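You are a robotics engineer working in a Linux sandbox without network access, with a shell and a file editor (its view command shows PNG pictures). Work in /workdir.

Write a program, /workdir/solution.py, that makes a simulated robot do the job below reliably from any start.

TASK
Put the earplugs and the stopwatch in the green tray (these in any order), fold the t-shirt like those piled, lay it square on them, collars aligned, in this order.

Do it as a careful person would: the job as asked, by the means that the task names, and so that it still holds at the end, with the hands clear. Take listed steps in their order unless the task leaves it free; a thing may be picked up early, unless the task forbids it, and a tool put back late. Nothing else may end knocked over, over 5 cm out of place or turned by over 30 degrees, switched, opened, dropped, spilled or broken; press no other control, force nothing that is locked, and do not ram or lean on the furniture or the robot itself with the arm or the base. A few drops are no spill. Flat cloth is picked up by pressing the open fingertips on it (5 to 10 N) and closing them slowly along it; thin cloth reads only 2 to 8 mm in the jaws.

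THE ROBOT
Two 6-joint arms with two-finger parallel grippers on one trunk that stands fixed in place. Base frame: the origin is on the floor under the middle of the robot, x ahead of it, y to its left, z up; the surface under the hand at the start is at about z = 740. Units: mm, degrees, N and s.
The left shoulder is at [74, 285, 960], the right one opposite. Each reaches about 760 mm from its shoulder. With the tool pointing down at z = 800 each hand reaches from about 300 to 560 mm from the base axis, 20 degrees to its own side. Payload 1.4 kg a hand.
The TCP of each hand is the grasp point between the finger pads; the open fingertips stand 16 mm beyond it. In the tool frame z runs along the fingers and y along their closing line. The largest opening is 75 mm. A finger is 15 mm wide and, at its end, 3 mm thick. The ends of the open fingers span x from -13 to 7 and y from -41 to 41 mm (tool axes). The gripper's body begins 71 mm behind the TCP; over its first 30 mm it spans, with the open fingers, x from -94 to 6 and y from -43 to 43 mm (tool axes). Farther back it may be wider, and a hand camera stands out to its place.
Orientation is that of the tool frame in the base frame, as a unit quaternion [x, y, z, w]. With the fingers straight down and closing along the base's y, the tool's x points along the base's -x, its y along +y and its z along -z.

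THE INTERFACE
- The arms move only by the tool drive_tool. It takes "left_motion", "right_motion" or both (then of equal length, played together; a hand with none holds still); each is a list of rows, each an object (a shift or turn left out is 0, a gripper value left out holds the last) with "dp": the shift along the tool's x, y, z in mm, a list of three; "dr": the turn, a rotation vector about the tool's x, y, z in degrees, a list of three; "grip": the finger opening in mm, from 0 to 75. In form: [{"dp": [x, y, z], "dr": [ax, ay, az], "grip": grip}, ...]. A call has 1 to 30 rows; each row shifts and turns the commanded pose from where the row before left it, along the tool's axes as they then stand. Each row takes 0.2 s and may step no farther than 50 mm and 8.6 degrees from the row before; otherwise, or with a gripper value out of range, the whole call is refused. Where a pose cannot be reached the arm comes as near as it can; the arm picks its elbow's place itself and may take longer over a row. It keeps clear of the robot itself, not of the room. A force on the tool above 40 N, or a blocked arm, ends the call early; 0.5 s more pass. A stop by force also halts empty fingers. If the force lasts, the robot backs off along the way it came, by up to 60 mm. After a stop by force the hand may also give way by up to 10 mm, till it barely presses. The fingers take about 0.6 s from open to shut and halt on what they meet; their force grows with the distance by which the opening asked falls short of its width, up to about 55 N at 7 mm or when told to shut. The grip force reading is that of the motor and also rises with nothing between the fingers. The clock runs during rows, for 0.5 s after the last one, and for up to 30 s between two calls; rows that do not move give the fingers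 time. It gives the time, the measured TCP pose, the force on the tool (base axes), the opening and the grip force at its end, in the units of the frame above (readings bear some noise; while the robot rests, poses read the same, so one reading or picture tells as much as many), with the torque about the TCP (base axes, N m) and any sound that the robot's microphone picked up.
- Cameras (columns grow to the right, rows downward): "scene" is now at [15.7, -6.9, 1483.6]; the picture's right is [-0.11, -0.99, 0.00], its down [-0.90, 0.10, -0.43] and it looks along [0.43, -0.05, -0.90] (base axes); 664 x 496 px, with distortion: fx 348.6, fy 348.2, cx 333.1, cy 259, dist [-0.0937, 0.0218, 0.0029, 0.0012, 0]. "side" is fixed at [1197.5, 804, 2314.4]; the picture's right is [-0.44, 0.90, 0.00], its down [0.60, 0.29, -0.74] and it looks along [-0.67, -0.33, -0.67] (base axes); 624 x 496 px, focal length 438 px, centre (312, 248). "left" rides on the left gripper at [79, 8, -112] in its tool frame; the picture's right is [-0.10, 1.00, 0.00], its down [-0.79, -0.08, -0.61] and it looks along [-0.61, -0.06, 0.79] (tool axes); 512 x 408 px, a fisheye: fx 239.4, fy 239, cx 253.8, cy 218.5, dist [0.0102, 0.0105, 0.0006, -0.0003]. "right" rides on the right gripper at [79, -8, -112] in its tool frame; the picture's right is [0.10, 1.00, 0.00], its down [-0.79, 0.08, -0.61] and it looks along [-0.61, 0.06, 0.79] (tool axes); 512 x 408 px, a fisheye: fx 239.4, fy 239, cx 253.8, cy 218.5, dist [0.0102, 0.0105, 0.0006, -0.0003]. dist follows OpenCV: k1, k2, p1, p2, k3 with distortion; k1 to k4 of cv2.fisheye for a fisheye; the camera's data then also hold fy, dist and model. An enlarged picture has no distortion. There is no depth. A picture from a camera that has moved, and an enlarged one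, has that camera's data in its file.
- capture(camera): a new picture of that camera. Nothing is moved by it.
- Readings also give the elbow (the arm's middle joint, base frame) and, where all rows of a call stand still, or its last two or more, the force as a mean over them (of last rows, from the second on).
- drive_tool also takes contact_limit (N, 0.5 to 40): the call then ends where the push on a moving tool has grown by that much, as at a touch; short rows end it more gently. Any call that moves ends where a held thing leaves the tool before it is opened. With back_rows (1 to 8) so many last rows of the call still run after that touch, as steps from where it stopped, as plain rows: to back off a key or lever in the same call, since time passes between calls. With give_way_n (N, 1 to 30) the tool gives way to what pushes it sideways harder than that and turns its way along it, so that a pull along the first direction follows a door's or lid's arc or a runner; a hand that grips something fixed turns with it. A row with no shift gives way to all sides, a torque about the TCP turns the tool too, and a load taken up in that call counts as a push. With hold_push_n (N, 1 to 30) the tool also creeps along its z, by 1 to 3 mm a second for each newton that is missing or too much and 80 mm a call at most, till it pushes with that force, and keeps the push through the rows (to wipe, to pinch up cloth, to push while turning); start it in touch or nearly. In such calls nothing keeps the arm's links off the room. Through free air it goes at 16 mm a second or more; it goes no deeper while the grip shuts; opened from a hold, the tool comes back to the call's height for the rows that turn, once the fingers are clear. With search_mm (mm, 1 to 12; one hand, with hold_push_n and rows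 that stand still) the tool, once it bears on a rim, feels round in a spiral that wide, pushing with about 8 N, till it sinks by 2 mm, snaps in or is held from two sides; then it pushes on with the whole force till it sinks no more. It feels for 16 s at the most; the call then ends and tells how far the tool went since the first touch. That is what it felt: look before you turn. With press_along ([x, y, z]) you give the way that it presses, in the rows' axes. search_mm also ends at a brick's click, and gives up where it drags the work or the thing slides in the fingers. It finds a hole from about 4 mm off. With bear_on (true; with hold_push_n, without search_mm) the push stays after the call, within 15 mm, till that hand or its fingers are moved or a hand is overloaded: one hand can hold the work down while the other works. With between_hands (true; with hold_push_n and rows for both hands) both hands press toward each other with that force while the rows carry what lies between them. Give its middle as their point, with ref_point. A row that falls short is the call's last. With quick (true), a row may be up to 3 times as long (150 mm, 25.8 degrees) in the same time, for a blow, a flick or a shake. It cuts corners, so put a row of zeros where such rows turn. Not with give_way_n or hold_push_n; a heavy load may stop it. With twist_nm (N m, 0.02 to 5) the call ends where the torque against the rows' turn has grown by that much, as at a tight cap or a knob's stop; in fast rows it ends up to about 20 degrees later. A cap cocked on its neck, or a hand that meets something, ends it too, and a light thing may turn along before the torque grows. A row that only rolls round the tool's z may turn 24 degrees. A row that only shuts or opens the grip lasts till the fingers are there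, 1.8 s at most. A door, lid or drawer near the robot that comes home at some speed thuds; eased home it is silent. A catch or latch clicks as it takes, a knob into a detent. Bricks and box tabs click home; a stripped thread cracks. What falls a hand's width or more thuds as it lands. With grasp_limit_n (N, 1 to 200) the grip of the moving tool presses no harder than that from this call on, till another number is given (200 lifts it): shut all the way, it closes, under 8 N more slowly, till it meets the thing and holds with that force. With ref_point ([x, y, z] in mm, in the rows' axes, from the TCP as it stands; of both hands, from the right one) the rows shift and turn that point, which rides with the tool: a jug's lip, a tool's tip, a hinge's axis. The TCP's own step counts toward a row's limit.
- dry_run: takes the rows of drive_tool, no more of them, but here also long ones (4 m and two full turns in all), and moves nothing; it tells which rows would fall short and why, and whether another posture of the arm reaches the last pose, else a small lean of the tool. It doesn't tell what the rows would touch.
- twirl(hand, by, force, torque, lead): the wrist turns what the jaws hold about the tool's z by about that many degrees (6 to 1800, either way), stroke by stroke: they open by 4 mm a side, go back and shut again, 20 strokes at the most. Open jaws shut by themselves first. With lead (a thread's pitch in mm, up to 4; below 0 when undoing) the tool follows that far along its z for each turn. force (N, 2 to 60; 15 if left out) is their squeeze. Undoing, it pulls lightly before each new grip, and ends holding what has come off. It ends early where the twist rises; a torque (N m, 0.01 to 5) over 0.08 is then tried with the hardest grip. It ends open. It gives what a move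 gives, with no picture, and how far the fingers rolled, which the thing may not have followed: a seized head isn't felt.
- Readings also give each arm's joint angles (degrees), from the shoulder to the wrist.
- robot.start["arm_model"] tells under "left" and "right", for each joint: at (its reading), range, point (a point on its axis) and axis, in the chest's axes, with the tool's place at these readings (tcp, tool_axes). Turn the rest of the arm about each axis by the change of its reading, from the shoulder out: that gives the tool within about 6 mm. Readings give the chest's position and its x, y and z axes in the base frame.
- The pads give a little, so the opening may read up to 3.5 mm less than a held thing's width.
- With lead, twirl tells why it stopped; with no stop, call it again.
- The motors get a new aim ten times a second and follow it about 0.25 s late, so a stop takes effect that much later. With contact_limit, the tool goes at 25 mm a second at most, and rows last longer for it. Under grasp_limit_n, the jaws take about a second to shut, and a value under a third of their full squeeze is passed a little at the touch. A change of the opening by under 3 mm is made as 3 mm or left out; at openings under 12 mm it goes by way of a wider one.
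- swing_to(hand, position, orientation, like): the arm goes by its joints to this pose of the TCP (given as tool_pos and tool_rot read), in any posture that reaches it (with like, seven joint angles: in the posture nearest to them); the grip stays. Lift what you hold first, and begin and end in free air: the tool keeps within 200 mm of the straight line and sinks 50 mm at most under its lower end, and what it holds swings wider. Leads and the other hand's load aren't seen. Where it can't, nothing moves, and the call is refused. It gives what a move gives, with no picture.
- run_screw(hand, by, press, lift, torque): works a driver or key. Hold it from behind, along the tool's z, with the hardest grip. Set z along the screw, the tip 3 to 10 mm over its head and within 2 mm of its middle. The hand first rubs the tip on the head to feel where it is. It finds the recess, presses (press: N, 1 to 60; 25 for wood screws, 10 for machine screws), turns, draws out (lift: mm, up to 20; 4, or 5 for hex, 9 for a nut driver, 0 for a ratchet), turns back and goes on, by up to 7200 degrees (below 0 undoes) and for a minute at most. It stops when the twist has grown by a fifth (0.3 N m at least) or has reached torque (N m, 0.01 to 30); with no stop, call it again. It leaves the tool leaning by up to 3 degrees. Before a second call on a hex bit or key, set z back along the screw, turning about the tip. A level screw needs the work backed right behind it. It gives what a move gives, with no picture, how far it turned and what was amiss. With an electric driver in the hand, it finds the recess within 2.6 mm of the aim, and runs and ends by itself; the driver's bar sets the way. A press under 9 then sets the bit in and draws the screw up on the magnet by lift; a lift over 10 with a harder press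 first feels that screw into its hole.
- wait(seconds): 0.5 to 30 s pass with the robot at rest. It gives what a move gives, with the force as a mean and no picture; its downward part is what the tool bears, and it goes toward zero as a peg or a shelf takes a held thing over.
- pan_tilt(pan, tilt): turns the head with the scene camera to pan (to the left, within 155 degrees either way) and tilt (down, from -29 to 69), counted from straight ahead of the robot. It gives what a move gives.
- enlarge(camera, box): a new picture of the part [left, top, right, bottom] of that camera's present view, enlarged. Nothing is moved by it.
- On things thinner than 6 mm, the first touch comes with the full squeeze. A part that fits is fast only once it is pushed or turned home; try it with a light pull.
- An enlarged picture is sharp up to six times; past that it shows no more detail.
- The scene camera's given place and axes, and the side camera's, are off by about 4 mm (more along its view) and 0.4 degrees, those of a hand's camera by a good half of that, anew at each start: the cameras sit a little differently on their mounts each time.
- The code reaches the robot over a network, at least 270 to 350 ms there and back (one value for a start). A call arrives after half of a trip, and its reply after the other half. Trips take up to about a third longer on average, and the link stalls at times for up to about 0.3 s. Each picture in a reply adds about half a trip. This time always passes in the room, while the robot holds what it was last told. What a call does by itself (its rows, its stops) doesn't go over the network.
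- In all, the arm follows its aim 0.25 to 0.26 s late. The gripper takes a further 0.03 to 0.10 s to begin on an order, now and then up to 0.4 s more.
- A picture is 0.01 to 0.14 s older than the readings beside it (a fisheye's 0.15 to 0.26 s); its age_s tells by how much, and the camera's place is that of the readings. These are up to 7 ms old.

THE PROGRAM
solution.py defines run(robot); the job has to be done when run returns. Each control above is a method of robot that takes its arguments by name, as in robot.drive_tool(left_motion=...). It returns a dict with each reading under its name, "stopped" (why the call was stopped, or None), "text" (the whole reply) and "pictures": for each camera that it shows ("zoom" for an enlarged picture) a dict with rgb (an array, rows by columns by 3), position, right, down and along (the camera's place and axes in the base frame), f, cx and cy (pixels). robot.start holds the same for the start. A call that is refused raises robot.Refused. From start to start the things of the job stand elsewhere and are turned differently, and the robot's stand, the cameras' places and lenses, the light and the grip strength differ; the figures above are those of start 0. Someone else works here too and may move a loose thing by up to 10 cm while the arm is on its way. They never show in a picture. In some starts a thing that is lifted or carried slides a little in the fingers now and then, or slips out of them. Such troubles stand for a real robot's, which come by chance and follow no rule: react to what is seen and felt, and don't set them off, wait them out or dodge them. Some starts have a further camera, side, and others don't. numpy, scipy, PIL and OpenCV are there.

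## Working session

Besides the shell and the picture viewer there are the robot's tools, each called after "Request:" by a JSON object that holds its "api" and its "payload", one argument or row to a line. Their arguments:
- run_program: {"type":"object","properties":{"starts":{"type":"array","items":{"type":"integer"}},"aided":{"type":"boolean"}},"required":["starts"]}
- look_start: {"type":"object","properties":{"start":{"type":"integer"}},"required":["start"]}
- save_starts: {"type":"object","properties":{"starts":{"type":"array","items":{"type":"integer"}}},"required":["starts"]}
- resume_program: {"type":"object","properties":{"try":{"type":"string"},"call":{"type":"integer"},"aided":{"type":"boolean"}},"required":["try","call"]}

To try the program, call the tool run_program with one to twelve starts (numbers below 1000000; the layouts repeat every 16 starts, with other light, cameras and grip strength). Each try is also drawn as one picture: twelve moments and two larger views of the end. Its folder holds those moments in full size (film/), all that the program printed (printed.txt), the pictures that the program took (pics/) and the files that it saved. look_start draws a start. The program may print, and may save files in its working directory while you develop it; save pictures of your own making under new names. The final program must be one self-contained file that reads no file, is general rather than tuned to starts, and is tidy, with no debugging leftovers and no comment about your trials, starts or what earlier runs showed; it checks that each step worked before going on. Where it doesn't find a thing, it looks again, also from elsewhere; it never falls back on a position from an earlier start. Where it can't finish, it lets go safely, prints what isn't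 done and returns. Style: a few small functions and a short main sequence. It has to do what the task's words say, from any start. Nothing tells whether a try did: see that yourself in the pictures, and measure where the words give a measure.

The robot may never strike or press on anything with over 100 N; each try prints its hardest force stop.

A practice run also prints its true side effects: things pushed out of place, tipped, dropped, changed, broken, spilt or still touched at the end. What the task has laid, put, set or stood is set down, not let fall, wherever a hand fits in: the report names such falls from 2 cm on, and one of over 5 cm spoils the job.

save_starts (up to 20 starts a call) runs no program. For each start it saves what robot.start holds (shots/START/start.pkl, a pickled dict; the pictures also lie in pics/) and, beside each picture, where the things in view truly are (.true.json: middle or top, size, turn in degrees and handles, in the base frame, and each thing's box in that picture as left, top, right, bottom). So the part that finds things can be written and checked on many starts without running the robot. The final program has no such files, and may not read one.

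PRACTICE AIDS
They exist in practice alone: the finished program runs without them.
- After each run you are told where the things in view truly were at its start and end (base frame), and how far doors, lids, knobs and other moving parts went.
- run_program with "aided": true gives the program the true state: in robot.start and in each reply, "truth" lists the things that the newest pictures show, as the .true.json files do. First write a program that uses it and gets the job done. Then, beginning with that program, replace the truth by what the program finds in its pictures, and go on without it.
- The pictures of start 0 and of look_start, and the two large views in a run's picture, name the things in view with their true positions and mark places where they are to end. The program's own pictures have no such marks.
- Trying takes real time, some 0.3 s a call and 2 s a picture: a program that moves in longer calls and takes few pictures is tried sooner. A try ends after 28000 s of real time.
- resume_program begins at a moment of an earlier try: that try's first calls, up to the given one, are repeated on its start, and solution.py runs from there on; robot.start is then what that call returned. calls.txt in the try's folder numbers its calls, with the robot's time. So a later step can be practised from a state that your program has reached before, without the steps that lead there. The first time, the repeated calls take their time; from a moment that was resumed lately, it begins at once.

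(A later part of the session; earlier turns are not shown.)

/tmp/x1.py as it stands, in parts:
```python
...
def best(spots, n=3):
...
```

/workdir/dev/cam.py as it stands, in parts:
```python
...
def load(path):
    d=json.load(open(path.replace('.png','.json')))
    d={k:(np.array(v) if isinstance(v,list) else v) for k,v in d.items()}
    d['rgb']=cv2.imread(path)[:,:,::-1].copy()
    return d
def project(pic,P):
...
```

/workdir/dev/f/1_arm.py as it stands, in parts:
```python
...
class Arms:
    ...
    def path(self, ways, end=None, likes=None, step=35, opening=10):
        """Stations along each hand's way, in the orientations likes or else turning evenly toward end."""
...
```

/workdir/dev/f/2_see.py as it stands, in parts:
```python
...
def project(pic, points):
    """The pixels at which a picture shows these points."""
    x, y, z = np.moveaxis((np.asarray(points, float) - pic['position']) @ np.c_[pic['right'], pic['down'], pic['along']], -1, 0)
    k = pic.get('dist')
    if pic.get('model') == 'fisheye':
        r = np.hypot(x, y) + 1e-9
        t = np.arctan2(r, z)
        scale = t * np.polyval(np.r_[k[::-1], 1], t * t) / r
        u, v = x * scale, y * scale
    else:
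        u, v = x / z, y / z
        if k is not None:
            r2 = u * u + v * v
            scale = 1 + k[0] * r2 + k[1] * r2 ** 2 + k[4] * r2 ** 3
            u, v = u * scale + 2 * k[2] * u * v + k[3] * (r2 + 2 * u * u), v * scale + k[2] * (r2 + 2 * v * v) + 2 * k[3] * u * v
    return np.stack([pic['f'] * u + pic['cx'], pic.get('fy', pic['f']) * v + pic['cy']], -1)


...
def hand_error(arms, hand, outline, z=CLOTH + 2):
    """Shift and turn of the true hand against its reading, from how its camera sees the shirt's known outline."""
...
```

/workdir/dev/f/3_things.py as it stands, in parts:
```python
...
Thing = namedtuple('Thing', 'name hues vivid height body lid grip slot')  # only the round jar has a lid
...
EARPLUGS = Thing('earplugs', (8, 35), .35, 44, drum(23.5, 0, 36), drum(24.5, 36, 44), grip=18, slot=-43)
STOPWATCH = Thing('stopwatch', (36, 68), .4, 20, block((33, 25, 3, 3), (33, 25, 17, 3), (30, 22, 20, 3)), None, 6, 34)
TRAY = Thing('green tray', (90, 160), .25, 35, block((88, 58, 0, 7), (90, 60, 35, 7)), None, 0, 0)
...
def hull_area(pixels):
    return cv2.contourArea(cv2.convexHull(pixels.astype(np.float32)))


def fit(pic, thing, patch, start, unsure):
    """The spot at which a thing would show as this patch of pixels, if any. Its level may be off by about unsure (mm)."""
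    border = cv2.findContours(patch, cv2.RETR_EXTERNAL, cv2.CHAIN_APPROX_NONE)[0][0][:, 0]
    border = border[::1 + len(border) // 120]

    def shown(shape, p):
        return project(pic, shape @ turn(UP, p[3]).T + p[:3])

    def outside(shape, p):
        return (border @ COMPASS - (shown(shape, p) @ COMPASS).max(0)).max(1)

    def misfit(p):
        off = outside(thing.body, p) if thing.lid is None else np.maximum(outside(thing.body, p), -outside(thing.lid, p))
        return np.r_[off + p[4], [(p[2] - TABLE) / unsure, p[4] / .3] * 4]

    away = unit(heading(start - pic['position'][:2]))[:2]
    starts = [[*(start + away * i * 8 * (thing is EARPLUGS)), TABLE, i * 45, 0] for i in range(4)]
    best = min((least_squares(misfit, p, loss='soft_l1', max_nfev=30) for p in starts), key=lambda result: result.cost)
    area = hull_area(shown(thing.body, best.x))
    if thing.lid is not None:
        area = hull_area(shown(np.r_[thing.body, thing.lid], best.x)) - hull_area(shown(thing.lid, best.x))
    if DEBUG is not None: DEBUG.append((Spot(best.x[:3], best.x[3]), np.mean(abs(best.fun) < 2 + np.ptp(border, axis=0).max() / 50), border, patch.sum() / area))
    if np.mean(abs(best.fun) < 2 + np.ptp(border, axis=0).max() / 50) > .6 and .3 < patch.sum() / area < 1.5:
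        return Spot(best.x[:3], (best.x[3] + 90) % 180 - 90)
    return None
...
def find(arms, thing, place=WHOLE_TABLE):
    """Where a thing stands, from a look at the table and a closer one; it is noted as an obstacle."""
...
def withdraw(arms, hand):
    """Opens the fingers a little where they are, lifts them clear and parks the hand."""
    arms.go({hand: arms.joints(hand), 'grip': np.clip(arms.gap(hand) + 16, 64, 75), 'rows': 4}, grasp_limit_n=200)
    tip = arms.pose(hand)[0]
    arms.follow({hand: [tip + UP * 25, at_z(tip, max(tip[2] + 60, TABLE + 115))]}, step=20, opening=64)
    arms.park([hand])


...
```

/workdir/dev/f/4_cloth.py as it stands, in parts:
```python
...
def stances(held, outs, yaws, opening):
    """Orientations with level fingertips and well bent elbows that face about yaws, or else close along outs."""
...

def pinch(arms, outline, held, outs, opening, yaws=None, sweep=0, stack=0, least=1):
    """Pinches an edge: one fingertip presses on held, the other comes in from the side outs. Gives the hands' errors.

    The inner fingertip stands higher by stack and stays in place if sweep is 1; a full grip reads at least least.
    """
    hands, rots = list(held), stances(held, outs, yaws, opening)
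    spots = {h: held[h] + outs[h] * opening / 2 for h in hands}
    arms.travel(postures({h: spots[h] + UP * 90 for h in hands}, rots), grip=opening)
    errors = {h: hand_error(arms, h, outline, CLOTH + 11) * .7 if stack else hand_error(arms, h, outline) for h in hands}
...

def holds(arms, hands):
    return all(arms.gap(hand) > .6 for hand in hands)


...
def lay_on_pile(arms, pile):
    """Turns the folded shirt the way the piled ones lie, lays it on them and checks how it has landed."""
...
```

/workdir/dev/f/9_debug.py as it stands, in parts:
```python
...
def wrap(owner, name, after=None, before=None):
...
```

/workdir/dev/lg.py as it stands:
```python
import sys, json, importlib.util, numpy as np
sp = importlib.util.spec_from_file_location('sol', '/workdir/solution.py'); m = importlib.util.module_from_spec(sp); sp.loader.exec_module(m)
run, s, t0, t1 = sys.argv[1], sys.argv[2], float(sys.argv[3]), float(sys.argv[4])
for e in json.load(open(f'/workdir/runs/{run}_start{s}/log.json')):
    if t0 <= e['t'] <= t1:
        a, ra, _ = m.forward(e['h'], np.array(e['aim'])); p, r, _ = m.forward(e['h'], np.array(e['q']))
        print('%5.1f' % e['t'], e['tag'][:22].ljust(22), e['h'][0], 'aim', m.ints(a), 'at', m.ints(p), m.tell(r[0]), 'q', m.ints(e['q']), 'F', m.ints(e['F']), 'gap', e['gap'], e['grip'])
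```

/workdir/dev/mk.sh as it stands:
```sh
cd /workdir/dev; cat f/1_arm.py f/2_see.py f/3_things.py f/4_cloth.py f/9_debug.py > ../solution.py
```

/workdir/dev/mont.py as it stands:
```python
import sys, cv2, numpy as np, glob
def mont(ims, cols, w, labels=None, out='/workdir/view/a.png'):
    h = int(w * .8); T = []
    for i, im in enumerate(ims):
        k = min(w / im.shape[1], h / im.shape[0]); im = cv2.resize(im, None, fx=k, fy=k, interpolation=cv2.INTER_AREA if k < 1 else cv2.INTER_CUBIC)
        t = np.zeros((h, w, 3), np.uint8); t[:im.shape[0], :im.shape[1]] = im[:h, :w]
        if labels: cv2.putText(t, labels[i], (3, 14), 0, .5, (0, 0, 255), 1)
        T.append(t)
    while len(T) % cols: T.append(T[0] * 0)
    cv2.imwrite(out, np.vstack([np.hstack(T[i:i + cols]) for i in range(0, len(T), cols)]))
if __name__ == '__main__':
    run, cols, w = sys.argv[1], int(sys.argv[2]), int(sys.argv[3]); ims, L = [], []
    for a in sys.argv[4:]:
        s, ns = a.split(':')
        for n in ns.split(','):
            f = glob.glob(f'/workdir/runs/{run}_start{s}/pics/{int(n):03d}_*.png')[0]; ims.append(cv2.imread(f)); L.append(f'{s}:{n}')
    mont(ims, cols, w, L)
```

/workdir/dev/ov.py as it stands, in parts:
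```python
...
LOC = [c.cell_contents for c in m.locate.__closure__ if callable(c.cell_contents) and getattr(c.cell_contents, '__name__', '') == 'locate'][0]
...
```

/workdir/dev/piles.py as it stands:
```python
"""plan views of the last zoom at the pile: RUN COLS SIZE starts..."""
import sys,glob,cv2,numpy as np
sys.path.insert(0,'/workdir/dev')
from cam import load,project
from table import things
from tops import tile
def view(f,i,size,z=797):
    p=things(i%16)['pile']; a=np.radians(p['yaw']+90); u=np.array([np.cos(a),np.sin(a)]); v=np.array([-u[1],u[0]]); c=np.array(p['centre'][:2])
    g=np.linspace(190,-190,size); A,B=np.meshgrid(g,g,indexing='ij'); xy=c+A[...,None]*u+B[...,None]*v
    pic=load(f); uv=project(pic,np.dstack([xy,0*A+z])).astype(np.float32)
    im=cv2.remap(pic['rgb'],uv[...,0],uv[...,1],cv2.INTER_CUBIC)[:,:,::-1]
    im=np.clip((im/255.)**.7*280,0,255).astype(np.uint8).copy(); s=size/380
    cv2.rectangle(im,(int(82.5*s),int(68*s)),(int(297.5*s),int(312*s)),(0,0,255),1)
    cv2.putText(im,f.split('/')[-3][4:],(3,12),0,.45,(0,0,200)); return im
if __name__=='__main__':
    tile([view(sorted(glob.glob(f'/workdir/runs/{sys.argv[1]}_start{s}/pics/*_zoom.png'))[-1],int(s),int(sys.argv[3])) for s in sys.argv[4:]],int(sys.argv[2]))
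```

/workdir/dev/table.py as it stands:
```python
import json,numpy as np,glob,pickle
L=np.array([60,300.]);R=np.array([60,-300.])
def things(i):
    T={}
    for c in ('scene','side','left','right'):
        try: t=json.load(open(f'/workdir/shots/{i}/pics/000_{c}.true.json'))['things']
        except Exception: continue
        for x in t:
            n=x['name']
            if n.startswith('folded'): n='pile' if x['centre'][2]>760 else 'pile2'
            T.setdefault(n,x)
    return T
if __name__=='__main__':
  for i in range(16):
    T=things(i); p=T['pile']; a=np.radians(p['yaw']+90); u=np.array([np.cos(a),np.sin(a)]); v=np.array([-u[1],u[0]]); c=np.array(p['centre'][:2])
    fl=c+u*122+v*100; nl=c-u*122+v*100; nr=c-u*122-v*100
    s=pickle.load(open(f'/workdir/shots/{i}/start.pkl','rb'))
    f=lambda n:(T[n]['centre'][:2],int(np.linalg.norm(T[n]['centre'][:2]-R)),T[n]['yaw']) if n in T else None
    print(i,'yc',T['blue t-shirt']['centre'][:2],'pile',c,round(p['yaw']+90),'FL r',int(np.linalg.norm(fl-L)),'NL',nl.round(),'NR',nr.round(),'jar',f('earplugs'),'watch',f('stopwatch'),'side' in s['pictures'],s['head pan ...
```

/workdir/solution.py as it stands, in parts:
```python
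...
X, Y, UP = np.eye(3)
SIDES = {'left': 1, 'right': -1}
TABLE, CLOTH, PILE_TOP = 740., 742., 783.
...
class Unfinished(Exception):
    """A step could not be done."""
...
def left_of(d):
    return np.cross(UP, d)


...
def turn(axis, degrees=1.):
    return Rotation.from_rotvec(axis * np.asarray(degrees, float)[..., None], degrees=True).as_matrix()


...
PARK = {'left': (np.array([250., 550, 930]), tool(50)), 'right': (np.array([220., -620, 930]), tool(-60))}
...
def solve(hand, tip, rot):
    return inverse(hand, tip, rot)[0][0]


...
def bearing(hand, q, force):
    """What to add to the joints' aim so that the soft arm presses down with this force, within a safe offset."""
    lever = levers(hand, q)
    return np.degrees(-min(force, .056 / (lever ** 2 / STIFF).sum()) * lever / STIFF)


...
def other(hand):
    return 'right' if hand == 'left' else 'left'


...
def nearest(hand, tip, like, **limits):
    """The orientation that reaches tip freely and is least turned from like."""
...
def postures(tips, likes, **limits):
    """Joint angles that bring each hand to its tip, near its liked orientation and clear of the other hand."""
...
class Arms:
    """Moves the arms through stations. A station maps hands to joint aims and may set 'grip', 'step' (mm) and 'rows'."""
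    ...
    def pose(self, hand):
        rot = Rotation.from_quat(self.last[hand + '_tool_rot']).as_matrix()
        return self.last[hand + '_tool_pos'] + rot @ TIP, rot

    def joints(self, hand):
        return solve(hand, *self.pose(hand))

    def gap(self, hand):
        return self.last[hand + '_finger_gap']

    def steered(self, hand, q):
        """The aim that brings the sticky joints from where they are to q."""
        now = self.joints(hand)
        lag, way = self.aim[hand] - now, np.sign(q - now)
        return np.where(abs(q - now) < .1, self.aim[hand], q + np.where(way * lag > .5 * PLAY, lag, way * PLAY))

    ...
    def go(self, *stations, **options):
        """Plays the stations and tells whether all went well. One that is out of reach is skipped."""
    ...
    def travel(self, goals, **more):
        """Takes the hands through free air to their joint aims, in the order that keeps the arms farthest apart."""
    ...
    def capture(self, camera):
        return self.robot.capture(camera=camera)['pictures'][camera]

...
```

View /workdir/view/a.png

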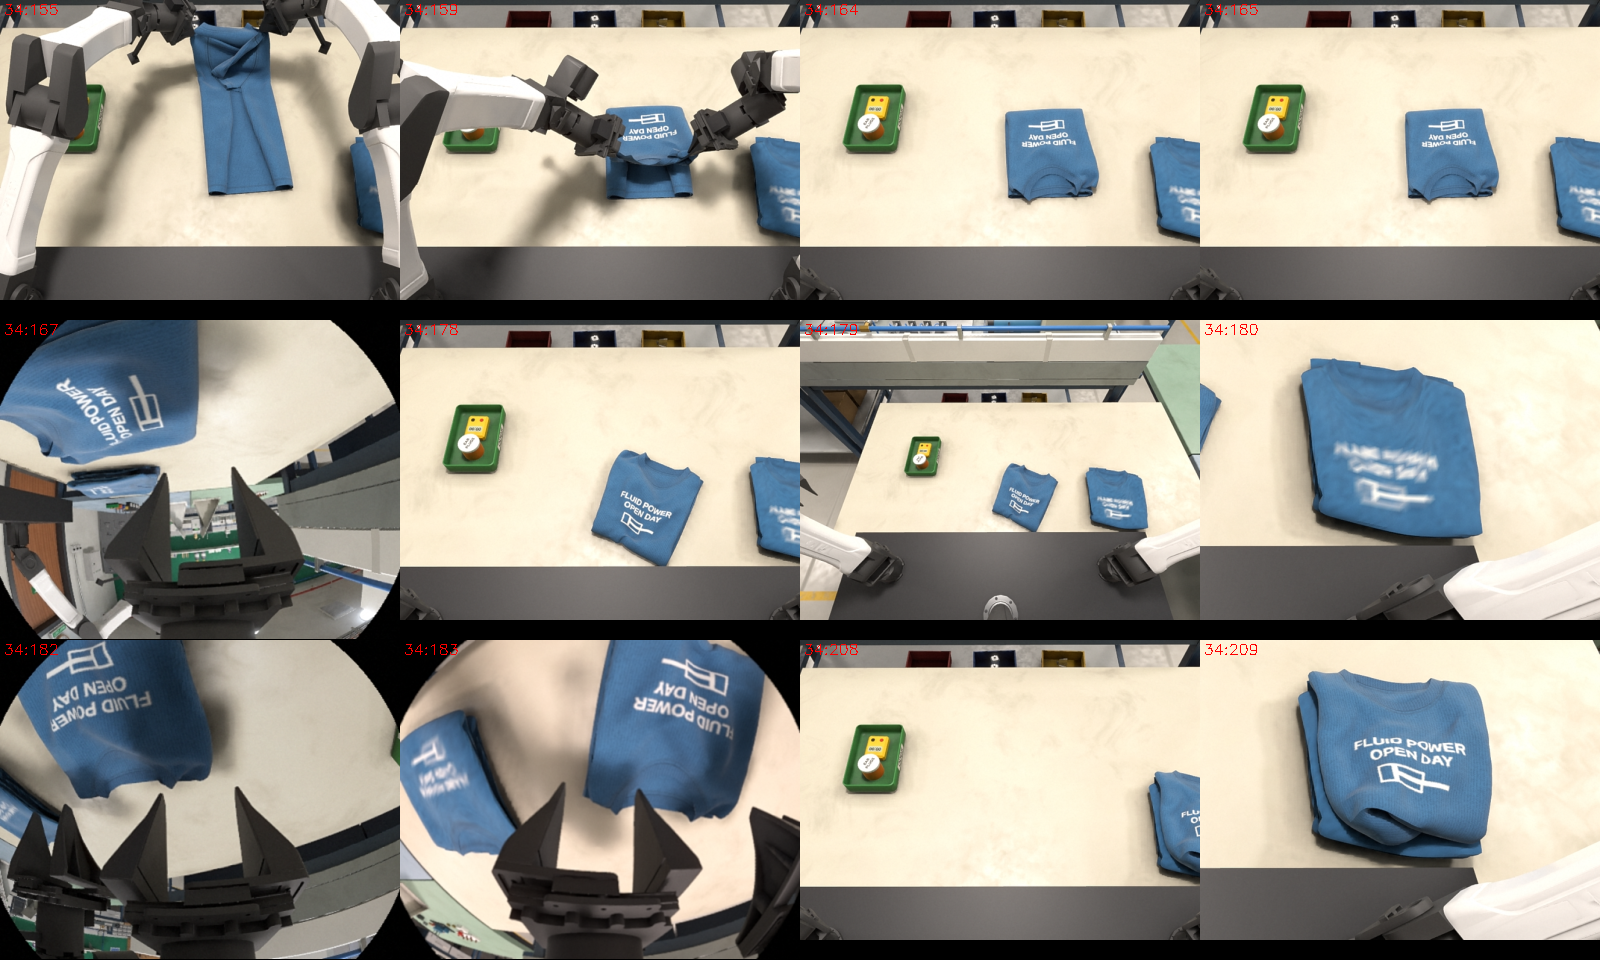

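```bash
cd /workdir/dev; tail -42 /workdir/runs/021_start34/calls.txt | cut -c1-60 | tr '\n' ';'; python lg.py 021 34 318 350
python - <<'E'
import sys, importlib.util, numpy as np
sys.path.insert(0,'/workdir/dev')
from cam import load
import ov
m=ov.m
pic=load('/workdir/runs/021_start45/pics/075_right.png')
old=m.least_squares
def ls(f,p,**k):
    r=old(f,p,**k); print(np.round(p),np.round(r.x),round(r.cost),r.nfev); return r
m.least_squares=ls
print(ov.LOC(pic,m.EARPLUGS,None,5), pic['position'])
E
```

```text
134 275.6 s drive_tool;135 275.9 s enlarge;136 276.6 s enlarge;137 283.1 s drive_tool;138 283.5 s capture;139 285.0 s drive_tool;140 286.3 s drive_tool;141 288.6 s drive_tool;142 292.0 s drive_tool;143 299.1 s drive_tool;144 302.6 s drive_tool;145 304.9 s drive_tool;146 309.4 s drive_tool;147 309.8 s enlarge;148 310.7 s enlarge;149 311.4 s enlarge;150 317.1 s drive_tool;151 317.4 s capture;152 318.0 s capture;153 319.6 s drive_tool;154 320.8 s drive_tool;155 323.1 s drive_tool;156 326.2 s drive_tool;157 328.3 s drive_tool;158 329.4 s drive_tool;159 330.7 s drive_tool;160 333.0 s drive_tool;161 336.1 s drive_tool;162 338.2 s drive_tool;163 339.4 s drive_tool;164 340.6 s drive_tool;165 342.9 s drive_tool;166 346.0 s drive_tool;167 349.5 s drive_tool;168 355.3 s drive_tool;169 359.1 s drive_tool;170 361.4 s drive_tool;171 363.7 s drive_tool;172 370.6 s drive_tool;173 372.1 s drive_tool;174 372.4 s enlarge;175 373.0 s enlarge;319.6 pinch<carry            l aim 423,-28,781 at 424,-20,789 y-24 l12 t-39 q -40,52,56,60,0,-17 F 0,1,0 gap 56.4 0.0
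319.6 pinch<carry            r aim 344,-183,779 at 341,-186,783 y-25 l7 t110 q 13,27,102,52,7,38 F 0,0,0 gap 56.4 0.0
320.8 pinch<carry            l aim 419,-33,755 at 425,-32,767 y-24 l14 t-49 q -40,54,57,55,-2,-17 F 0,-1,1 gap 56.4 0.1
320.8 pinch<carry            r aim 344,-180,758 at 346,-181,763 y-25 l9 t92 q 13,29,105,44,8,38 F -1,0,3 gap 56.4 0.1
323.1 pinch<carry            l aim 401,-2,699 at 423,-30,745 y-24 l14 t-48 q -40,55,60,51,-2,-17 F 1,0,14 gap 56.4 0.4
323.1 pinch<carry            r aim 337,-196,724 at 347,-183,743 y-25 l8 t95 q 13,33,105,41,8,37 F 1,2,11 gap 56.4 0.1
326.2 pinch<carry            l aim 391,-21,697 at 416,-52,747 y-25 l20 t-71 q -40,55,61,47,-10,-18 F 0,1,14 gap 4.6 58.0
326.2 pinch<carry            r aim 343,-177,721 at 356,-162,745 y-25 l16 t81 q 12,32,107,34,15,37 F 0,-1,15 gap 8.9 39.2
328.3 pinch<carry            l aim 432,-24,764 at 429,-24,752 y-23 l14 t-40 q -40,55,58,53,0,-17 F -1,0,0 gap 56.6 0.7
328.3 pinch<carry            r aim 353,-193,755 at 348,-191,749 y-25 l5 t85 q 13,31,105,42,5,38 F 0,0,-2 gap 56.6 0.6
329.4 pinch<carry            l aim 420,-33,781 at 422,-22,759 y-23 l12 t-40 q -40,55,56,57,0,-18 F 0,1,-2 gap 56.6 0.0
329.4 pinch<carry            r aim 344,-183,779 at 340,-188,770 y-25 l7 t104 q 13,28,104,48,7,38 F 1,0,-1 gap 56.4 0.1
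330.7 pinch<carry            l aim 420,-45,787 at 423,-34,774 y-24 l14 t-47 q -41,54,56,56,-2,-17 F 5,-3,0 gap 56.6 0.0
330.7 pinch<carry            r aim 349,-175,764 at 344,-182,767 y-25 l8 t97 q 13,29,104,46,8,38 F -2,-1,1 gap 56.4 0.1
333.0 pinch<carry            l aim 390,-16,702 at 419,-36,745 y-24 l14 t-51 q -41,56,58,52,-3,-17 F 2,2,10 gap 56.6 0.1
333.0 pinch<carry            r aim 331,-193,721 at 341,-183,742 y-25 l8 t100 q 13,33,106,41,8,38 F 1,-1,14 gap 56.4 0.0
336.1 pinch<carry            l aim 380,-35,700 at 409,-59,747 y-25 l20 t-75 q -40,56,60,48,-11,-18 F 1,1,13 gap 4.8 58.1
336.1 pinch<carry            r aim 337,-173,718 at 349,-164,743 y-26 l15 t86 q 12,33,107,35,15,38 F -1,-3,16 gap 8.9 44.3
338.2 pinch<carry            l aim 423,-37,765 at 423,-33,758 y-23 l14 t-42 q -41,55,58,54,0,-18 F -2,2,-1 gap 57.1 0.0
338.2 pinch<carry            r aim 351,-189,755 at 346,-189,749 y-24 l5 t90 q 14,31,105,42,5,37 F -1,0,-2 gap 56.2 0.1
339.4 pinch<carry            l aim 418,-38,781 at 419,-29,764 y-23 l12 t-42 q -41,55,56,58,0,-18 F -1,1,-2 gap 57.1 0.1
339.4 pinch<carry            r aim 344,-183,779 at 339,-186,769 y-25 l7 t106 q 13,29,104,47,7,38 F -1,0,-3 gap 56.2 0.1
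340.6 pinch<carry            l aim 416,-48,780 at 416,-34,765 y-24 l12 t-47 q -41,55,56,57,-1,-18 F 2,-1,-1 gap 57.1 0.0
340.6 pinch<carry            r aim 353,-180,764 at 346,-183,768 y-25 l8 t96 q 13,29,104,46,8,38 F -3,0,1 gap 56.2 0.0
342.9 pinch<carry            l aim 391,-25,702 at 420,-43,745 y-25 l15 t-50 q -41,57,57,51,-2,-18 F 0,0,12 gap 57.1 0.0
342.9 pinch<carry            r aim 333,-191,722 at 343,-184,743 y-26 l9 t99 q 12,33,105,41,9,38 F 1,1,13 gap 56.2 0.0
346.0 pinch<carry            l aim 381,-43,701 at 409,-69,747 y-26 l21 t-73 q -41,56,59,47,-11,-19 F 0,2,13 gap 5.0 58.0
346.0 pinch<carry            r aim 339,-172,720 at 348,-165,743 y-27 l17 t87 q 12,33,108,35,16,38 F -2,-3,15 gap 8.9 57.5
349.5 carry<lay_on_pile      l aim 321,-6,975 at 330,-12,968 y-26 l22 t-72 q -42,20,68,73,-11,-20 F 0,0,-1 gap 4.8 57.9
349.5 carry<lay_on_pile      r aim 262,-121,971 at 268,-118,963 y-26 l18 t81 q 25,-5,99,76,15,52 F 1,0,-1 gap 8.4 57.7
[ 702. -374.  740.    0.    0.] [ 726. -374.  734.    6.   -9.] 435 30
[ 710. -375.  740.   45.    0.] [ 726. -374.  734.    6.   -9.] 435 30
[ 718. -376.  740.   90.    0.] [ 731. -374.  729.   84.  -12.] 409 30
[ 726. -377.  740.  135.    0.] [ 726. -374.  734.  138.   -9.] 436 30
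Spot(foot=array([ 730.56829166, -374.11400091,  728.67498298]), yaw=np.float64(83.76106219136017)) [ 623.5 -366.4  830.2]
```

```bash
cd /workdir/dev; python - <<'E'
import sys, importlib.util, numpy as np, cv2
sys.path.insert(0,'/workdir/dev')
from cam import load
import ov
m=ov.m
pic=load('/workdir/runs/021_start45/pics/075_right.png')
im=pic['rgb'][:,:,::-1].copy()
for x in range(660,820,20):
    p=m.project(pic,[x,-374,755.]); cv2.circle(im,tuple(map(int,p)),2,(0,255,0),-1); cv2.putText(im,str(x),(int(p[0])+40,int(p[1])+3),0,.3,(0,255,255),1)
cv2.imwrite('/workdir/view/a.png',cv2.resize(im,None,fx=1.6,fy=1.6))
old=m.fit
def fit(pic,thing,patch,start,unsure):
    print(start,patch.sum()); return old(pic,thing,patch,start,unsure)
m.fit=fit
print(ov.LOC(pic,m.EARPLUGS,None,5), pic['position'],pic['along'])
E
```

```text
[ 702.40701635 -374.28985014] 3451
Spot(foot=array([ 730.56829166, -374.11400091,  728.67498298]), yaw=np.float64(83.76106219136017)) [ 623.5 -366.4  830.2] [ 0.9913 -0.0342  0.1266]
```

View /workdir/view/a.png

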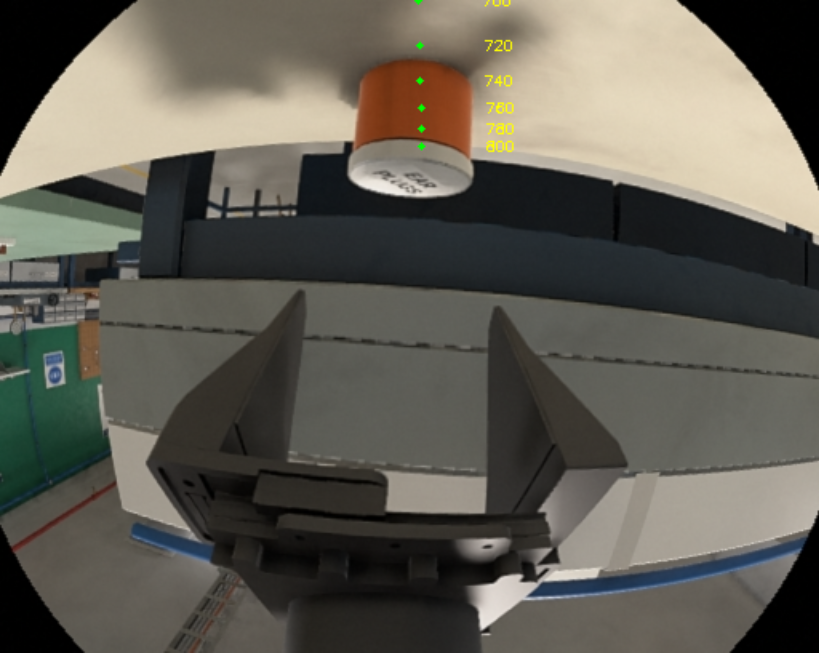

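```bash
cd /workdir/dev; cp -r f f_021; python - <<'E'
import re
def sub(f, a, b):
    s = open('f/' + f).read(); assert s.count(a) == 1, (f, a, s.count(a)); open('f/' + f, 'w').write(s.replace(a, b))
sub('2_see.py', "t = np.arctan2(r, z)\n", "t = np.minimum(np.arctan2(r, z), 1.7)\n")
sub('3_things.py', "Thing('stopwatch', (36, 68)", "Thing('stopwatch', (34, 68)")
sub('3_things.py', """    area = hull_area(shown(thing.body, best.x))
    if thing.lid is not None:
        area = hull_area(shown(np.r_[thing.body, thing.lid], best.x)) - hull_area(shown(thing.lid, best.x))
""", """    area, least = hull_area(shown(thing.body, best.x)), .7
    if thing.lid is not None:
        area, least = hull_area(shown(np.r_[thing.body, thing.lid], best.x)) - hull_area(shown(thing.lid, best.x)), .3
""")
sub('3_things.py', "> .6 and .3 < patch.sum()", "> .6 and least < patch.sum()")
sub('3_things.py', '''    """Opens the fingers a little where they are, lifts them clear and parks the hand."""
    arms.go({hand: arms.joints(hand), 'grip': np.clip(arms.gap(hand) + 16, 64, 75), 'rows': 4}, grasp_limit_n=200)
    tip = arms.pose(hand)[0]
''', '''    """Stops pressing, opens the fingers a little where they are, lifts them clear and parks the hand."""
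    tip, rot = arms.pose(hand)
    eased = {hand: solve(hand, tip + UP * 4, rot), 'rows': 3}
    arms.go(eased, {**eased, 'grip': np.clip(arms.gap(hand) + 16, 64, 75), 'rows': 4}, grasp_limit_n=200)
''')
s = open('f/4_cloth.py').read()
a, b = s.index('def pinch('), s.index('def holds(')
s = s[:a] + '''def close_on(arms, at, hands, opening, stack):
    """Presses the open fingertips on the cloth and closes them slowly. at(hand, height, gap) gives the joint angles."""
    def pressed(force, gap=opening, roll=0):
        return {h: landed[h] + at(h, 0, gap) + bearing(h, at(h, 0, gap), force) + [0, 0, 0, 0, 0, roll] for h in hands}

    for _ in range(3):
        arms.go({**{h: at(h, 28 + stack) for h in hands}, 'step': 30, 'grip': opening})
        arms.go({**{h: arms.steered(h, at(h, 16 + stack)) for h in hands}, 'rows': 2})
        landed = {h: arms.steered(h, at(h, -3)) - at(h, 0) for h in hands}
        if arms.go(*[{**pressed(force), 'rows': 2} for force in (0, 3, 8)], {'rows': 1}):
            break
    gaps = [*np.linspace(opening, 13, int(opening / 7) + 1)[1:], 0, 0, 0]
    if not arms.go(*[{**pressed(8, max(gap - 4, 6), .3 * (-1) ** i), 'grip': gap} for i, gap in enumerate(gaps)]):
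        arms.go({**pressed(3, 6), 'grip': 0, 'rows': 4})


def pinch(arms, outline, held, outs, opening, yaws=None, sweep=0, stack=0, least=1):
    """Pinches an edge: one fingertip presses on held, the other comes in from the side outs. Gives the hands' errors.

    The inner fingertip stands higher by stack and stays in place if sweep is 1. A hand whose grip reads less than
    least tries again, deeper in, and its entry in held follows.
    """
    hands, rots = list(held), stances(held, outs, yaws, opening)
    spots = {h: held[h] + outs[h] * opening / 2 for h in hands}
    arms.travel(postures({h: spots[h] + UP * 90 for h in hands}, rots), grip=opening)
    errors = {h: hand_error(arms, h, outline, CLOTH + 11) * .7 if stack else hand_error(arms, h, outline) for h in hands}
    touch = {h: spots[h] - errors[h][:3] + UP * (1 + 9 * abs(rots[h][2, 0]) + stack / 3) for h in hands}
    for h in hands:
        beside = solve(other(h), touch[other(h)], rots[other(h)]) if len(hands) == 2 else None
        rots[h] = nearest(h, touch[h], turn(-.7 * errors[h][3:]) @ rots[h], opening=opening, sink=28, margin=3, beside=beside)

    def at(h, z, gap=opening):
        tilt = turn(left_of(outs[h]), np.degrees(np.arcsin(stack / max(gap, 22))))
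        return solve(h, touch[h] + UP * z - outs[h] * sweep * (opening - gap) / 2, tilt @ rots[h])

    close_on(arms, at, hands, opening, stack)
    for _ in range(3):
        weak = [h for h in hands if arms.gap(h) < least]
        if not weak:
            break
        arms.go(*[{**{h: arms.steered(h, at(h, 4, gap)) for h in weak}, 'grip': gap, 'rows': 2} for gap in (16, opening / 2, opening)])
        for h in weak:
            touch[h], held[h] = touch[h] - outs[h] * DEEPER, held[h] - outs[h] * DEEPER
            rots[h] = turn(left_of(outs[h]), STEEPER) @ rots[h]
        close_on(arms, at, weak, opening, stack)
    if not holds(arms, hands):
        raise Unfinished('cannot pinch the cloth')
    return {h: errors[h][:3] for h in hands}
DEEPER, STEEPER = 5, 5

''' + s[b:]
open('f/4_cloth.py', 'w').write(s)
open('f/9_debug.py', 'a').write('''
wrap(G, 'close_on', lambda r, a, at, hands, *x: print('[' + ' '.join(h[0] + str(a.gap(h)) for h in hands) + ']', end=' ') if any(a.gap(h) < (5.6 if x[1] == 5 else 1) for h in hands) else None)
''')
E
cat > resume_lay.py <<'E'

def _lay(arms, pile):
    find(arms, TRAY); lay_on_pile(arms, pile)
STEPS = (('lay', _lay),)
def _cv(self):
    self.aim = {hand: solve(hand, *PARK[hand]) for hand in SIDES}; self.view = self.capture('scene')
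Arms.clear_view = _cv
E
sh mk.sh; cat resume_lay.py >> ../solution.py; python -c "import ast;ast.parse(open('/workdir/solution.py').read())"; python ov.py 021 EARPLUGS 3 400 45:75,77,80
```

```text
0.38107967376708984
```

Request:
{"api": "resume_program", "payload": {
  "try": "021_start34",
  "call": 146
}}

```text
start 34: the program ran to its end; ended at 368 s after 29 calls; force stops 1, the hardest at 40 N; side effects: none; picture: runs/022_start34/film.png
truly, at the start (base frame, mm): earplugs middle [679.0, -493.0, 762.0], turned -138.0 degrees; odds tray top [505.0, 320.0, 744.0], turned 0.0 degrees; stopwatch middle [545.0, -482.0, 750.0], turned -63.0 degrees; blue t-shirt middle [444.0, -70.0, 742.0], its own corners (two of the hem, then the upper outer ends) [[191.0, -261.0, 742.0], [178.0, 103.0, 742.0], [561.0, 209.0, 743.0], [580.0, -340.0, 743.0]], the middle of its top edge [668.0, -62.0, 742.0], 100% lying open; folded blue t-shirt middle [316.0, -426.0, 771.0], turned -98.0 degrees; folded blue t-shirt middle [325.0, -442.0, 750.0], turned -101.0 degrees; green tray middle [505.0, 320.0, 757.0], turned 0.0 degrees
truly, at the end (base frame, mm): earplugs middle [470.0, 323.0, 766.0], turned -24.0 degrees; stopwatch middle [535.0, 324.0, 754.0], turned 88.0 degrees; blue t-shirt middle [323.0, -430.0, 799.0], its own corners (two of the hem, then the upper outer ends) [[426.0, -374.0, 786.0], [407.0, -518.0, 788.0], [357.0, -381.0, 811.0], [315.0, -431.0, 803.0]], the middle of its top edge [430.0, -444.0, 787.0], 24% lying open; folded blue t-shirt middle [317.0, -425.0, 771.0], turned -98.0 degrees; folded blue t-shirt middle [325.0, -441.0, 750.0], turned -100.0 degrees; green tray middle [505.0, 320.0, 757.0], turned 0.0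 degrees; plug-on coil middle [162.0, -1010.0, 753.0], turned -90.0 degrees
pile 327,-431,-8,204 
packet 343,-87,-24,231,200 pile 327,-432,-8,203 [l4.6 r8.6]  7.2 8.6 
packet 330,-432,-8,232,202
```

```bash
cd /workdir/dev; python piles.py 022 1 500 34; python lg.py 022 34 318 345
```

```text
320.6 travel<pinch           l aim 426,-31,832 at 424,-25,836 y-25 l13 t-25 q -42,50,47,70,4,-16 F -4,3,0 gap 56.4 0.0
320.6 travel<pinch           r aim 355,-186,832 at 353,-189,826 y-24 l5 t174 q 15,27,91,67,2,39 F 3,0,0 gap 56.4 0.0
323.2 close_on<pinch         l aim 423,-28,780 at 424,-19,789 y-24 l12 t-40 q -40,52,55,61,0,-17 F 0,0,2 gap 56.4 0.1
323.2 close_on<pinch         r aim 345,-183,779 at 341,-187,783 y-26 l7 t111 q 13,27,102,51,6,39 F 1,1,0 gap 56.4 0.0
324.4 close_on<pinch         l aim 418,-36,754 at 426,-32,766 y-24 l14 t-48 q -40,54,57,55,-2,-17 F 1,0,2 gap 56.4 0.1
324.4 close_on<pinch         r aim 346,-180,758 at 350,-182,764 y-25 l9 t90 q 13,29,104,44,9,38 F 0,0,2 gap 56.4 0.0
326.7 close_on<pinch         l aim 402,-7,705 at 425,-30,746 y-24 l14 t-48 q -40,56,59,51,-2,-17 F 2,-1,13 gap 56.4 0.4
326.7 close_on<pinch         r aim 336,-192,723 at 348,-182,743 y-25 l8 t92 q 13,33,105,41,8,38 F 2,-1,12 gap 56.4 0.1
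329.8 close_on<pinch         l aim 392,-26,702 at 417,-51,747 y-25 l19 t-68 q -40,55,61,47,-9,-18 F -1,0,13 gap 4.6 58.2
329.8 close_on<pinch         r aim 342,-172,721 at 357,-161,745 y-25 l16 t79 q 13,32,107,34,15,38 F -1,-3,14 gap 8.6 29.5
331.9 pinch<carry            l aim 415,-15,723 at 424,-30,747 y-23 l13 t-50 q -40,56,57,53,-2,-18 F -4,4,5 gap 56.6 0.0
333.4 close_on<pinch         l aim 421,-32,780 at 426,-29,768 y-23 l15 t-58 q -39,54,58,54,-5,-17 F 3,-3,0 gap 56.6 0.1
334.8 close_on<pinch         l aim 422,-39,782 at 419,-31,767 y-24 l16 t-65 q -39,53,60,53,-7,-17 F 4,-3,-1 gap 56.6 0.1
337.0 close_on<pinch         l aim 402,-7,703 at 422,-31,746 y-24 l16 t-62 q -39,55,60,50,-6,-17 F 2,-2,14 gap 56.4 0.0
340.1 close_on<pinch         l aim 392,-26,700 at 416,-52,746 y-25 l22 t-78 q -38,55,62,45,-14,-18 F -1,1,14 gap 7.2 22.3
343.6 carry<lay_on_pile      l aim 319,-11,975 at 329,-14,966 y-24 l23 t-76 q -42,20,68,72,-13,-22 F 0,0,0 gap 6.5 17.1
343.6 carry<lay_on_pile      r aim 262,-121,971 at 267,-118,965 y-25 l17 t74 q 26,-7,99,76,12,52 F 1,-1,-1 gap 8.2 27.0
```

View /workdir/view/a.png

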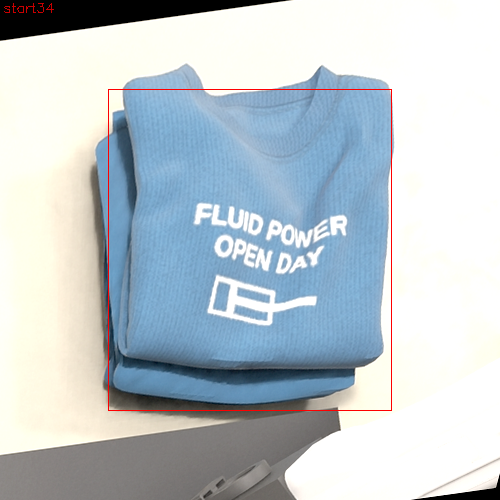

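```bash
cd /workdir/runs; for r in 020 021; do grep -ho "| l [es].*put .*" ${r}_start*/printed.txt | sed -E 's/.*l (earp|stop).*put [0-9]+,[0-9]+,([0-9]+) off [-0-9]+,[-0-9]+,([-0-9]+) F ([-0-9]+).*/\1 z\2 \3 F\4/' | sort -k3 -n | tr '\n' ';'; echo; done; python /workdir/dev/lg.py 021 34 128 175 | cut -c1-150
```

```text
| l earp 230,268 47 None gap 74.9 see None | l earp 230,268 46 None gap 74.9 see None | l earp 230,268 48 None gap 74.9 see None | l earp 230,267 47 None gap 74.9 see None | l earp 230,268 47 None gap 74.9 Stopped: cannot get the earplugs into the tray. Not done: put the earplugs and the stopwatch in the tray.;| l earp 233,168 37 None gap 74.9 see None | l earp 234,168 36 None gap 74.9 see None | l earp 234,168 36 None gap 74.9 see None | l earp 234,168 36 None gap 74.9 see None | l earp 234,169 39 None gap 74.9 Stopped: cannot get the earplugs into the tray. Not done: put the earplugs and the stopwatch in the tray.;| l earp 235,159 43 None gap 74.9 see None | l earp 234,159 41 None gap 74.9 see None | l earp 234,159 41 None gap 74.9 see None | l earp 235,159 43 None gap 74.9 see None | l earp 234,159 41 None gap 74.9 Stopped: cannot get the earplugs into the tray. Not done: put the earplugs and the stopwatch in the tray.;| l earp 247,200 39 None gap 75.2 see None | l earp 247,200 39 None gap 75.2 see None | l earp 247,200 39 None gap 75.2 see None | l earp 247,200 39 None gap 75.2 see None | l earp 247,200 39 None gap 75.2 Stopped: cannot get the earplugs into the tray. Not done: put the earplugs and the stopwatch in the tray.;| l earp 253,282 49 None gap 74.5 see -8,13,-21 see 16,-3,-19 | l earp 253,282 49 -4,-4>-24,-4 gap 45.7 off 0,1,25 put 471,476,743 off 0,0,-9 45.5 F 2;| l earp 255,148 32 -8,0>-4,0 gap 45.7 off 1,-4,25 put 465,324,744 off -3,0,-9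 45.7 F 1;| l earp 276,154 34 -4,0>-8,0 gap 46.6 off -4,-2,24 put 514,368,741 off -1,-1,-9 46.6 F 1;| l earp 291,282 48 0,10>-20,10 gap 46.4 off 3,-3,11 put 521,469,739 off -1,-1,-8 46.4 F 3;| l earp 706,703 81 None gap 74.9 Stopped: cannot find the earplugs. Not done: put the earplugs and the stopwatch in the tray.;| l stop 233,303 84 84,12>-20,12 gap 49.4 off 7,1,3 put 539,474,746 off -2,-1,-3 49.4 F 5;| l stop 239,133 65 108,6>-4,6 gap 50.3 off -1,-1,4 put 541,320,742 off -2,0,-2 50.3 F 6;| l stop 249,188 71 -76,22>-8,22 gap 49.6 off -3,3,-1 put 541,370,744 off 2,0,2 49.2 F 5;| l stop 256,145 69 -72,20>-4,20 gap 49.5 off -9,4,0 put 543,324,743 off -5,0,-5 49.5 F 4;| l stop 261,291 73 72,14>-20,14 gap 49.7 off -15,3,1 put 542,470,743 off -3,0,-2 49.7 F 2;| l stop 280,120 70 -68,10>-4,10 gap 49.8 off 2,-2,0 put 545,320,739 off -4,1,0 49.8 F 7;| l stop 288,181 63 -92,18>-8,18 gap 50.8 off -3,5,8 put 591,367,736 off 0,1,6 49.9 F 8;| l stop 332,310 68 68,26>-16,26 gap 49.3 off -5,1,1 put 593,470,743 off -6,-1,-4 49.3 F 5;
stop z738 -6 F5;stop z743 -5 F6;stop z745 -5 F6;stop z745 -3 F6;earp z743 -2 F7;earp z744 -2 F8;earp z747 -2 F8;earp z740 -1 F8;earp z743 -1 F5;earp z744 -1 F6;stop z744 -1 F8;stop z748 -1 F5;stop z743 0 F6;stop z743 0 F6;stop z744 0 F7;earp z742 1 F8;earp z745 1 F9;stop z737 2 F8;earp z739 4 F9;earp z744 4 F10;stop z745 4 F9;earp z739 8 F11;earp z744 14 F16;
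128.9 bring<move             r aim 261,162,810 at 261,158,790 y66 l49 t66 q 66,34,104,-7,0,1 F 2,3,-3 gap 48.7 28.3
130.9 settle<set_down        r aim 263,153,777 at 264,157,784 y66 l49 t66 q 66,35,105,-10,0,0 F 0,0,2 gap 48.7 28.5
132.9 settle<set_down        r aim 270,171,807 at 264,158,786 y66 l50 t66 q 66,35,105,-10,0,0 F -1,0,-1 gap 48.7 28.8
136.1 set_down<move          r aim 264,158,751 at 267,170,775 y67 l53 t67 q 66,39,105,-16,1,0 F -3,-4,8 gap 48.7 27.8
137.8 withdraw<move          r aim 267,170,775 at 264,164,762 y67 l51 t67 q 66,40,105,-15,1,0 F 2,2,-2 gap 64.6 0.0
139.9 withdraw<move          r aim 265,167,868 at 265,165,854 y67 l51 t67 q 66,25,101,2,1,0 F 0,0,-2 gap 64.6 0.0
146.2 travel<park            r aim 220,-620,930 at 217,-620,932 y-61 l1 t-46 q -64,27,64,88,0,-3 F -2,4,-2 gap 64.6 0.0
154.1 travel<take            l aim 280,153,830 at 278,150,829 y-34 l8 t-35 q -34,7,114,50,0,0 F 3,-2,1 gap 74.6 0.0
156.6 settle<take            l aim 269,165,803 at 267,162,802 y-33 l1 t-28 q -34,15,113,51,0,0 F -2,1,0 gap 74.6 0.1
159.7 settle<take            l aim 267,167,774 at 269,163,782 y-33 l1 t-29 q -33,18,115,46,0,0 F -1,0,2 gap 74.6 0.0
161.4 settle<take            l aim 265,163,754 at 270,161,762 y-34 l2 t-32 q -34,21,117,40,0,0 F 0,-1,1 gap 74.6 0.1
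164.7 take<move              l aim 265,163,754 at 270,161,761 y-34 l2 t-33 q -34,21,117,40,0,1 F 0,-1,4 gap 48.5 27.8
169.2 bring<move             l aim 470,322,810 at 469,324,815 y-1 l2 t21 q 3,44,64,71,0,3 F -6,0,-1 gap 48.5 26.5
171.2 settle<set_down        l aim 471,316,819 at 464,321,809 y-1 l1 t11 q 2,44,66,69,0,4 F 5,1,-1 gap 48.5 27.3
173.5 settle<set_down        l aim 462,321,769 at 467,323,782 y-1 l2 t-9 q 3,46,68,64,0,4 F 1,-1,2 gap 48.2 26.3
```

```bash
cd /workdir/dev; python lg.py 021 34 173 182 | cut -c1-150;  python lg.py 021 34 78 100 | cut -c1-150; ls /workdir/runs/021_start34/pics | grep -E "left.png" | tr '\n' ' '; python mont.py 021 3 500 34:$(ls /workdir/runs/021_start34/pics | grep -E "left.png" | sed -n 5,7p | cut -c1-3 | tr '\n' ',' | sed 's/,$//')
```

```text
173.5 settle<set_down        l aim 462,321,769 at 467,323,782 y-1 l2 t-9 q 3,46,68,64,0,4 F 1,-1,2 gap 48.2 26.3
176.0 set_down<move          l aim 460,319,738 at 468,322,776 y-1 l2 t6 q 3,47,68,63,0,3 F 1,-1,16 gap 48.2 25.7
177.7 withdraw<move          l aim 468,322,776 at 459,324,761 y-0 l0 t123 q 3,49,69,63,0,3 F -1,-1,-1 gap 64.3 0.0
179.8 withdraw<move          l aim 461,324,867 at 460,324,853 y-0 l0 t135 q 3,42,59,79,0,3 F 0,-1,-2 gap 64.3 0.0
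 81.1 bring<move             l aim 547,326,795 at 550,326,804 y-1 l10 t2 q 3,56,44,70,0,4 F -7,-1,-1 gap 49.7 28.0
 83.3 settle<set_down        l aim 547,316,809 at 541,323,797 y-1 l9 t1 q 2,55,48,68,0,4 F 7,2,-2 gap 49.7 28.0
 85.6 settle<set_down        l aim 540,314,754 at 544,322,769 y-1 l10 t-1 q 2,57,51,62,-1,4 F 1,1,2 gap 49.7 27.9
 88.1 set_down<move          l aim 535,314,722 at 539,322,747 y-1 l9 t-1 q 3,58,53,59,-1,4 F -2,0,6 gap 49.7 27.4
 89.7 withdraw<move          l aim 539,322,747 at 540,324,744 y-1 l10 t0 q 3,59,53,58,0,4 F 0,0,1 gap 65.5 0.0
 92.1 withdraw<move          l aim 542,324,869 at 542,325,853 y-1 l9 t1 q 3,52,40,79,0,4 F 0,0,-2 gap 65.5 0.0
 95.4 travel<park            l aim 250,550,930 at 254,554,928 y50 l0 t101 q 52,20,76,84,0,2 F 2,2,0 gap 65.5 0.2
000_left.png 045_left.png 047_left.png 054_left.png 100_left.png 103_left.png 109_left.png 124_left.png 148_left.png 167_left.png 182_left.png 
```

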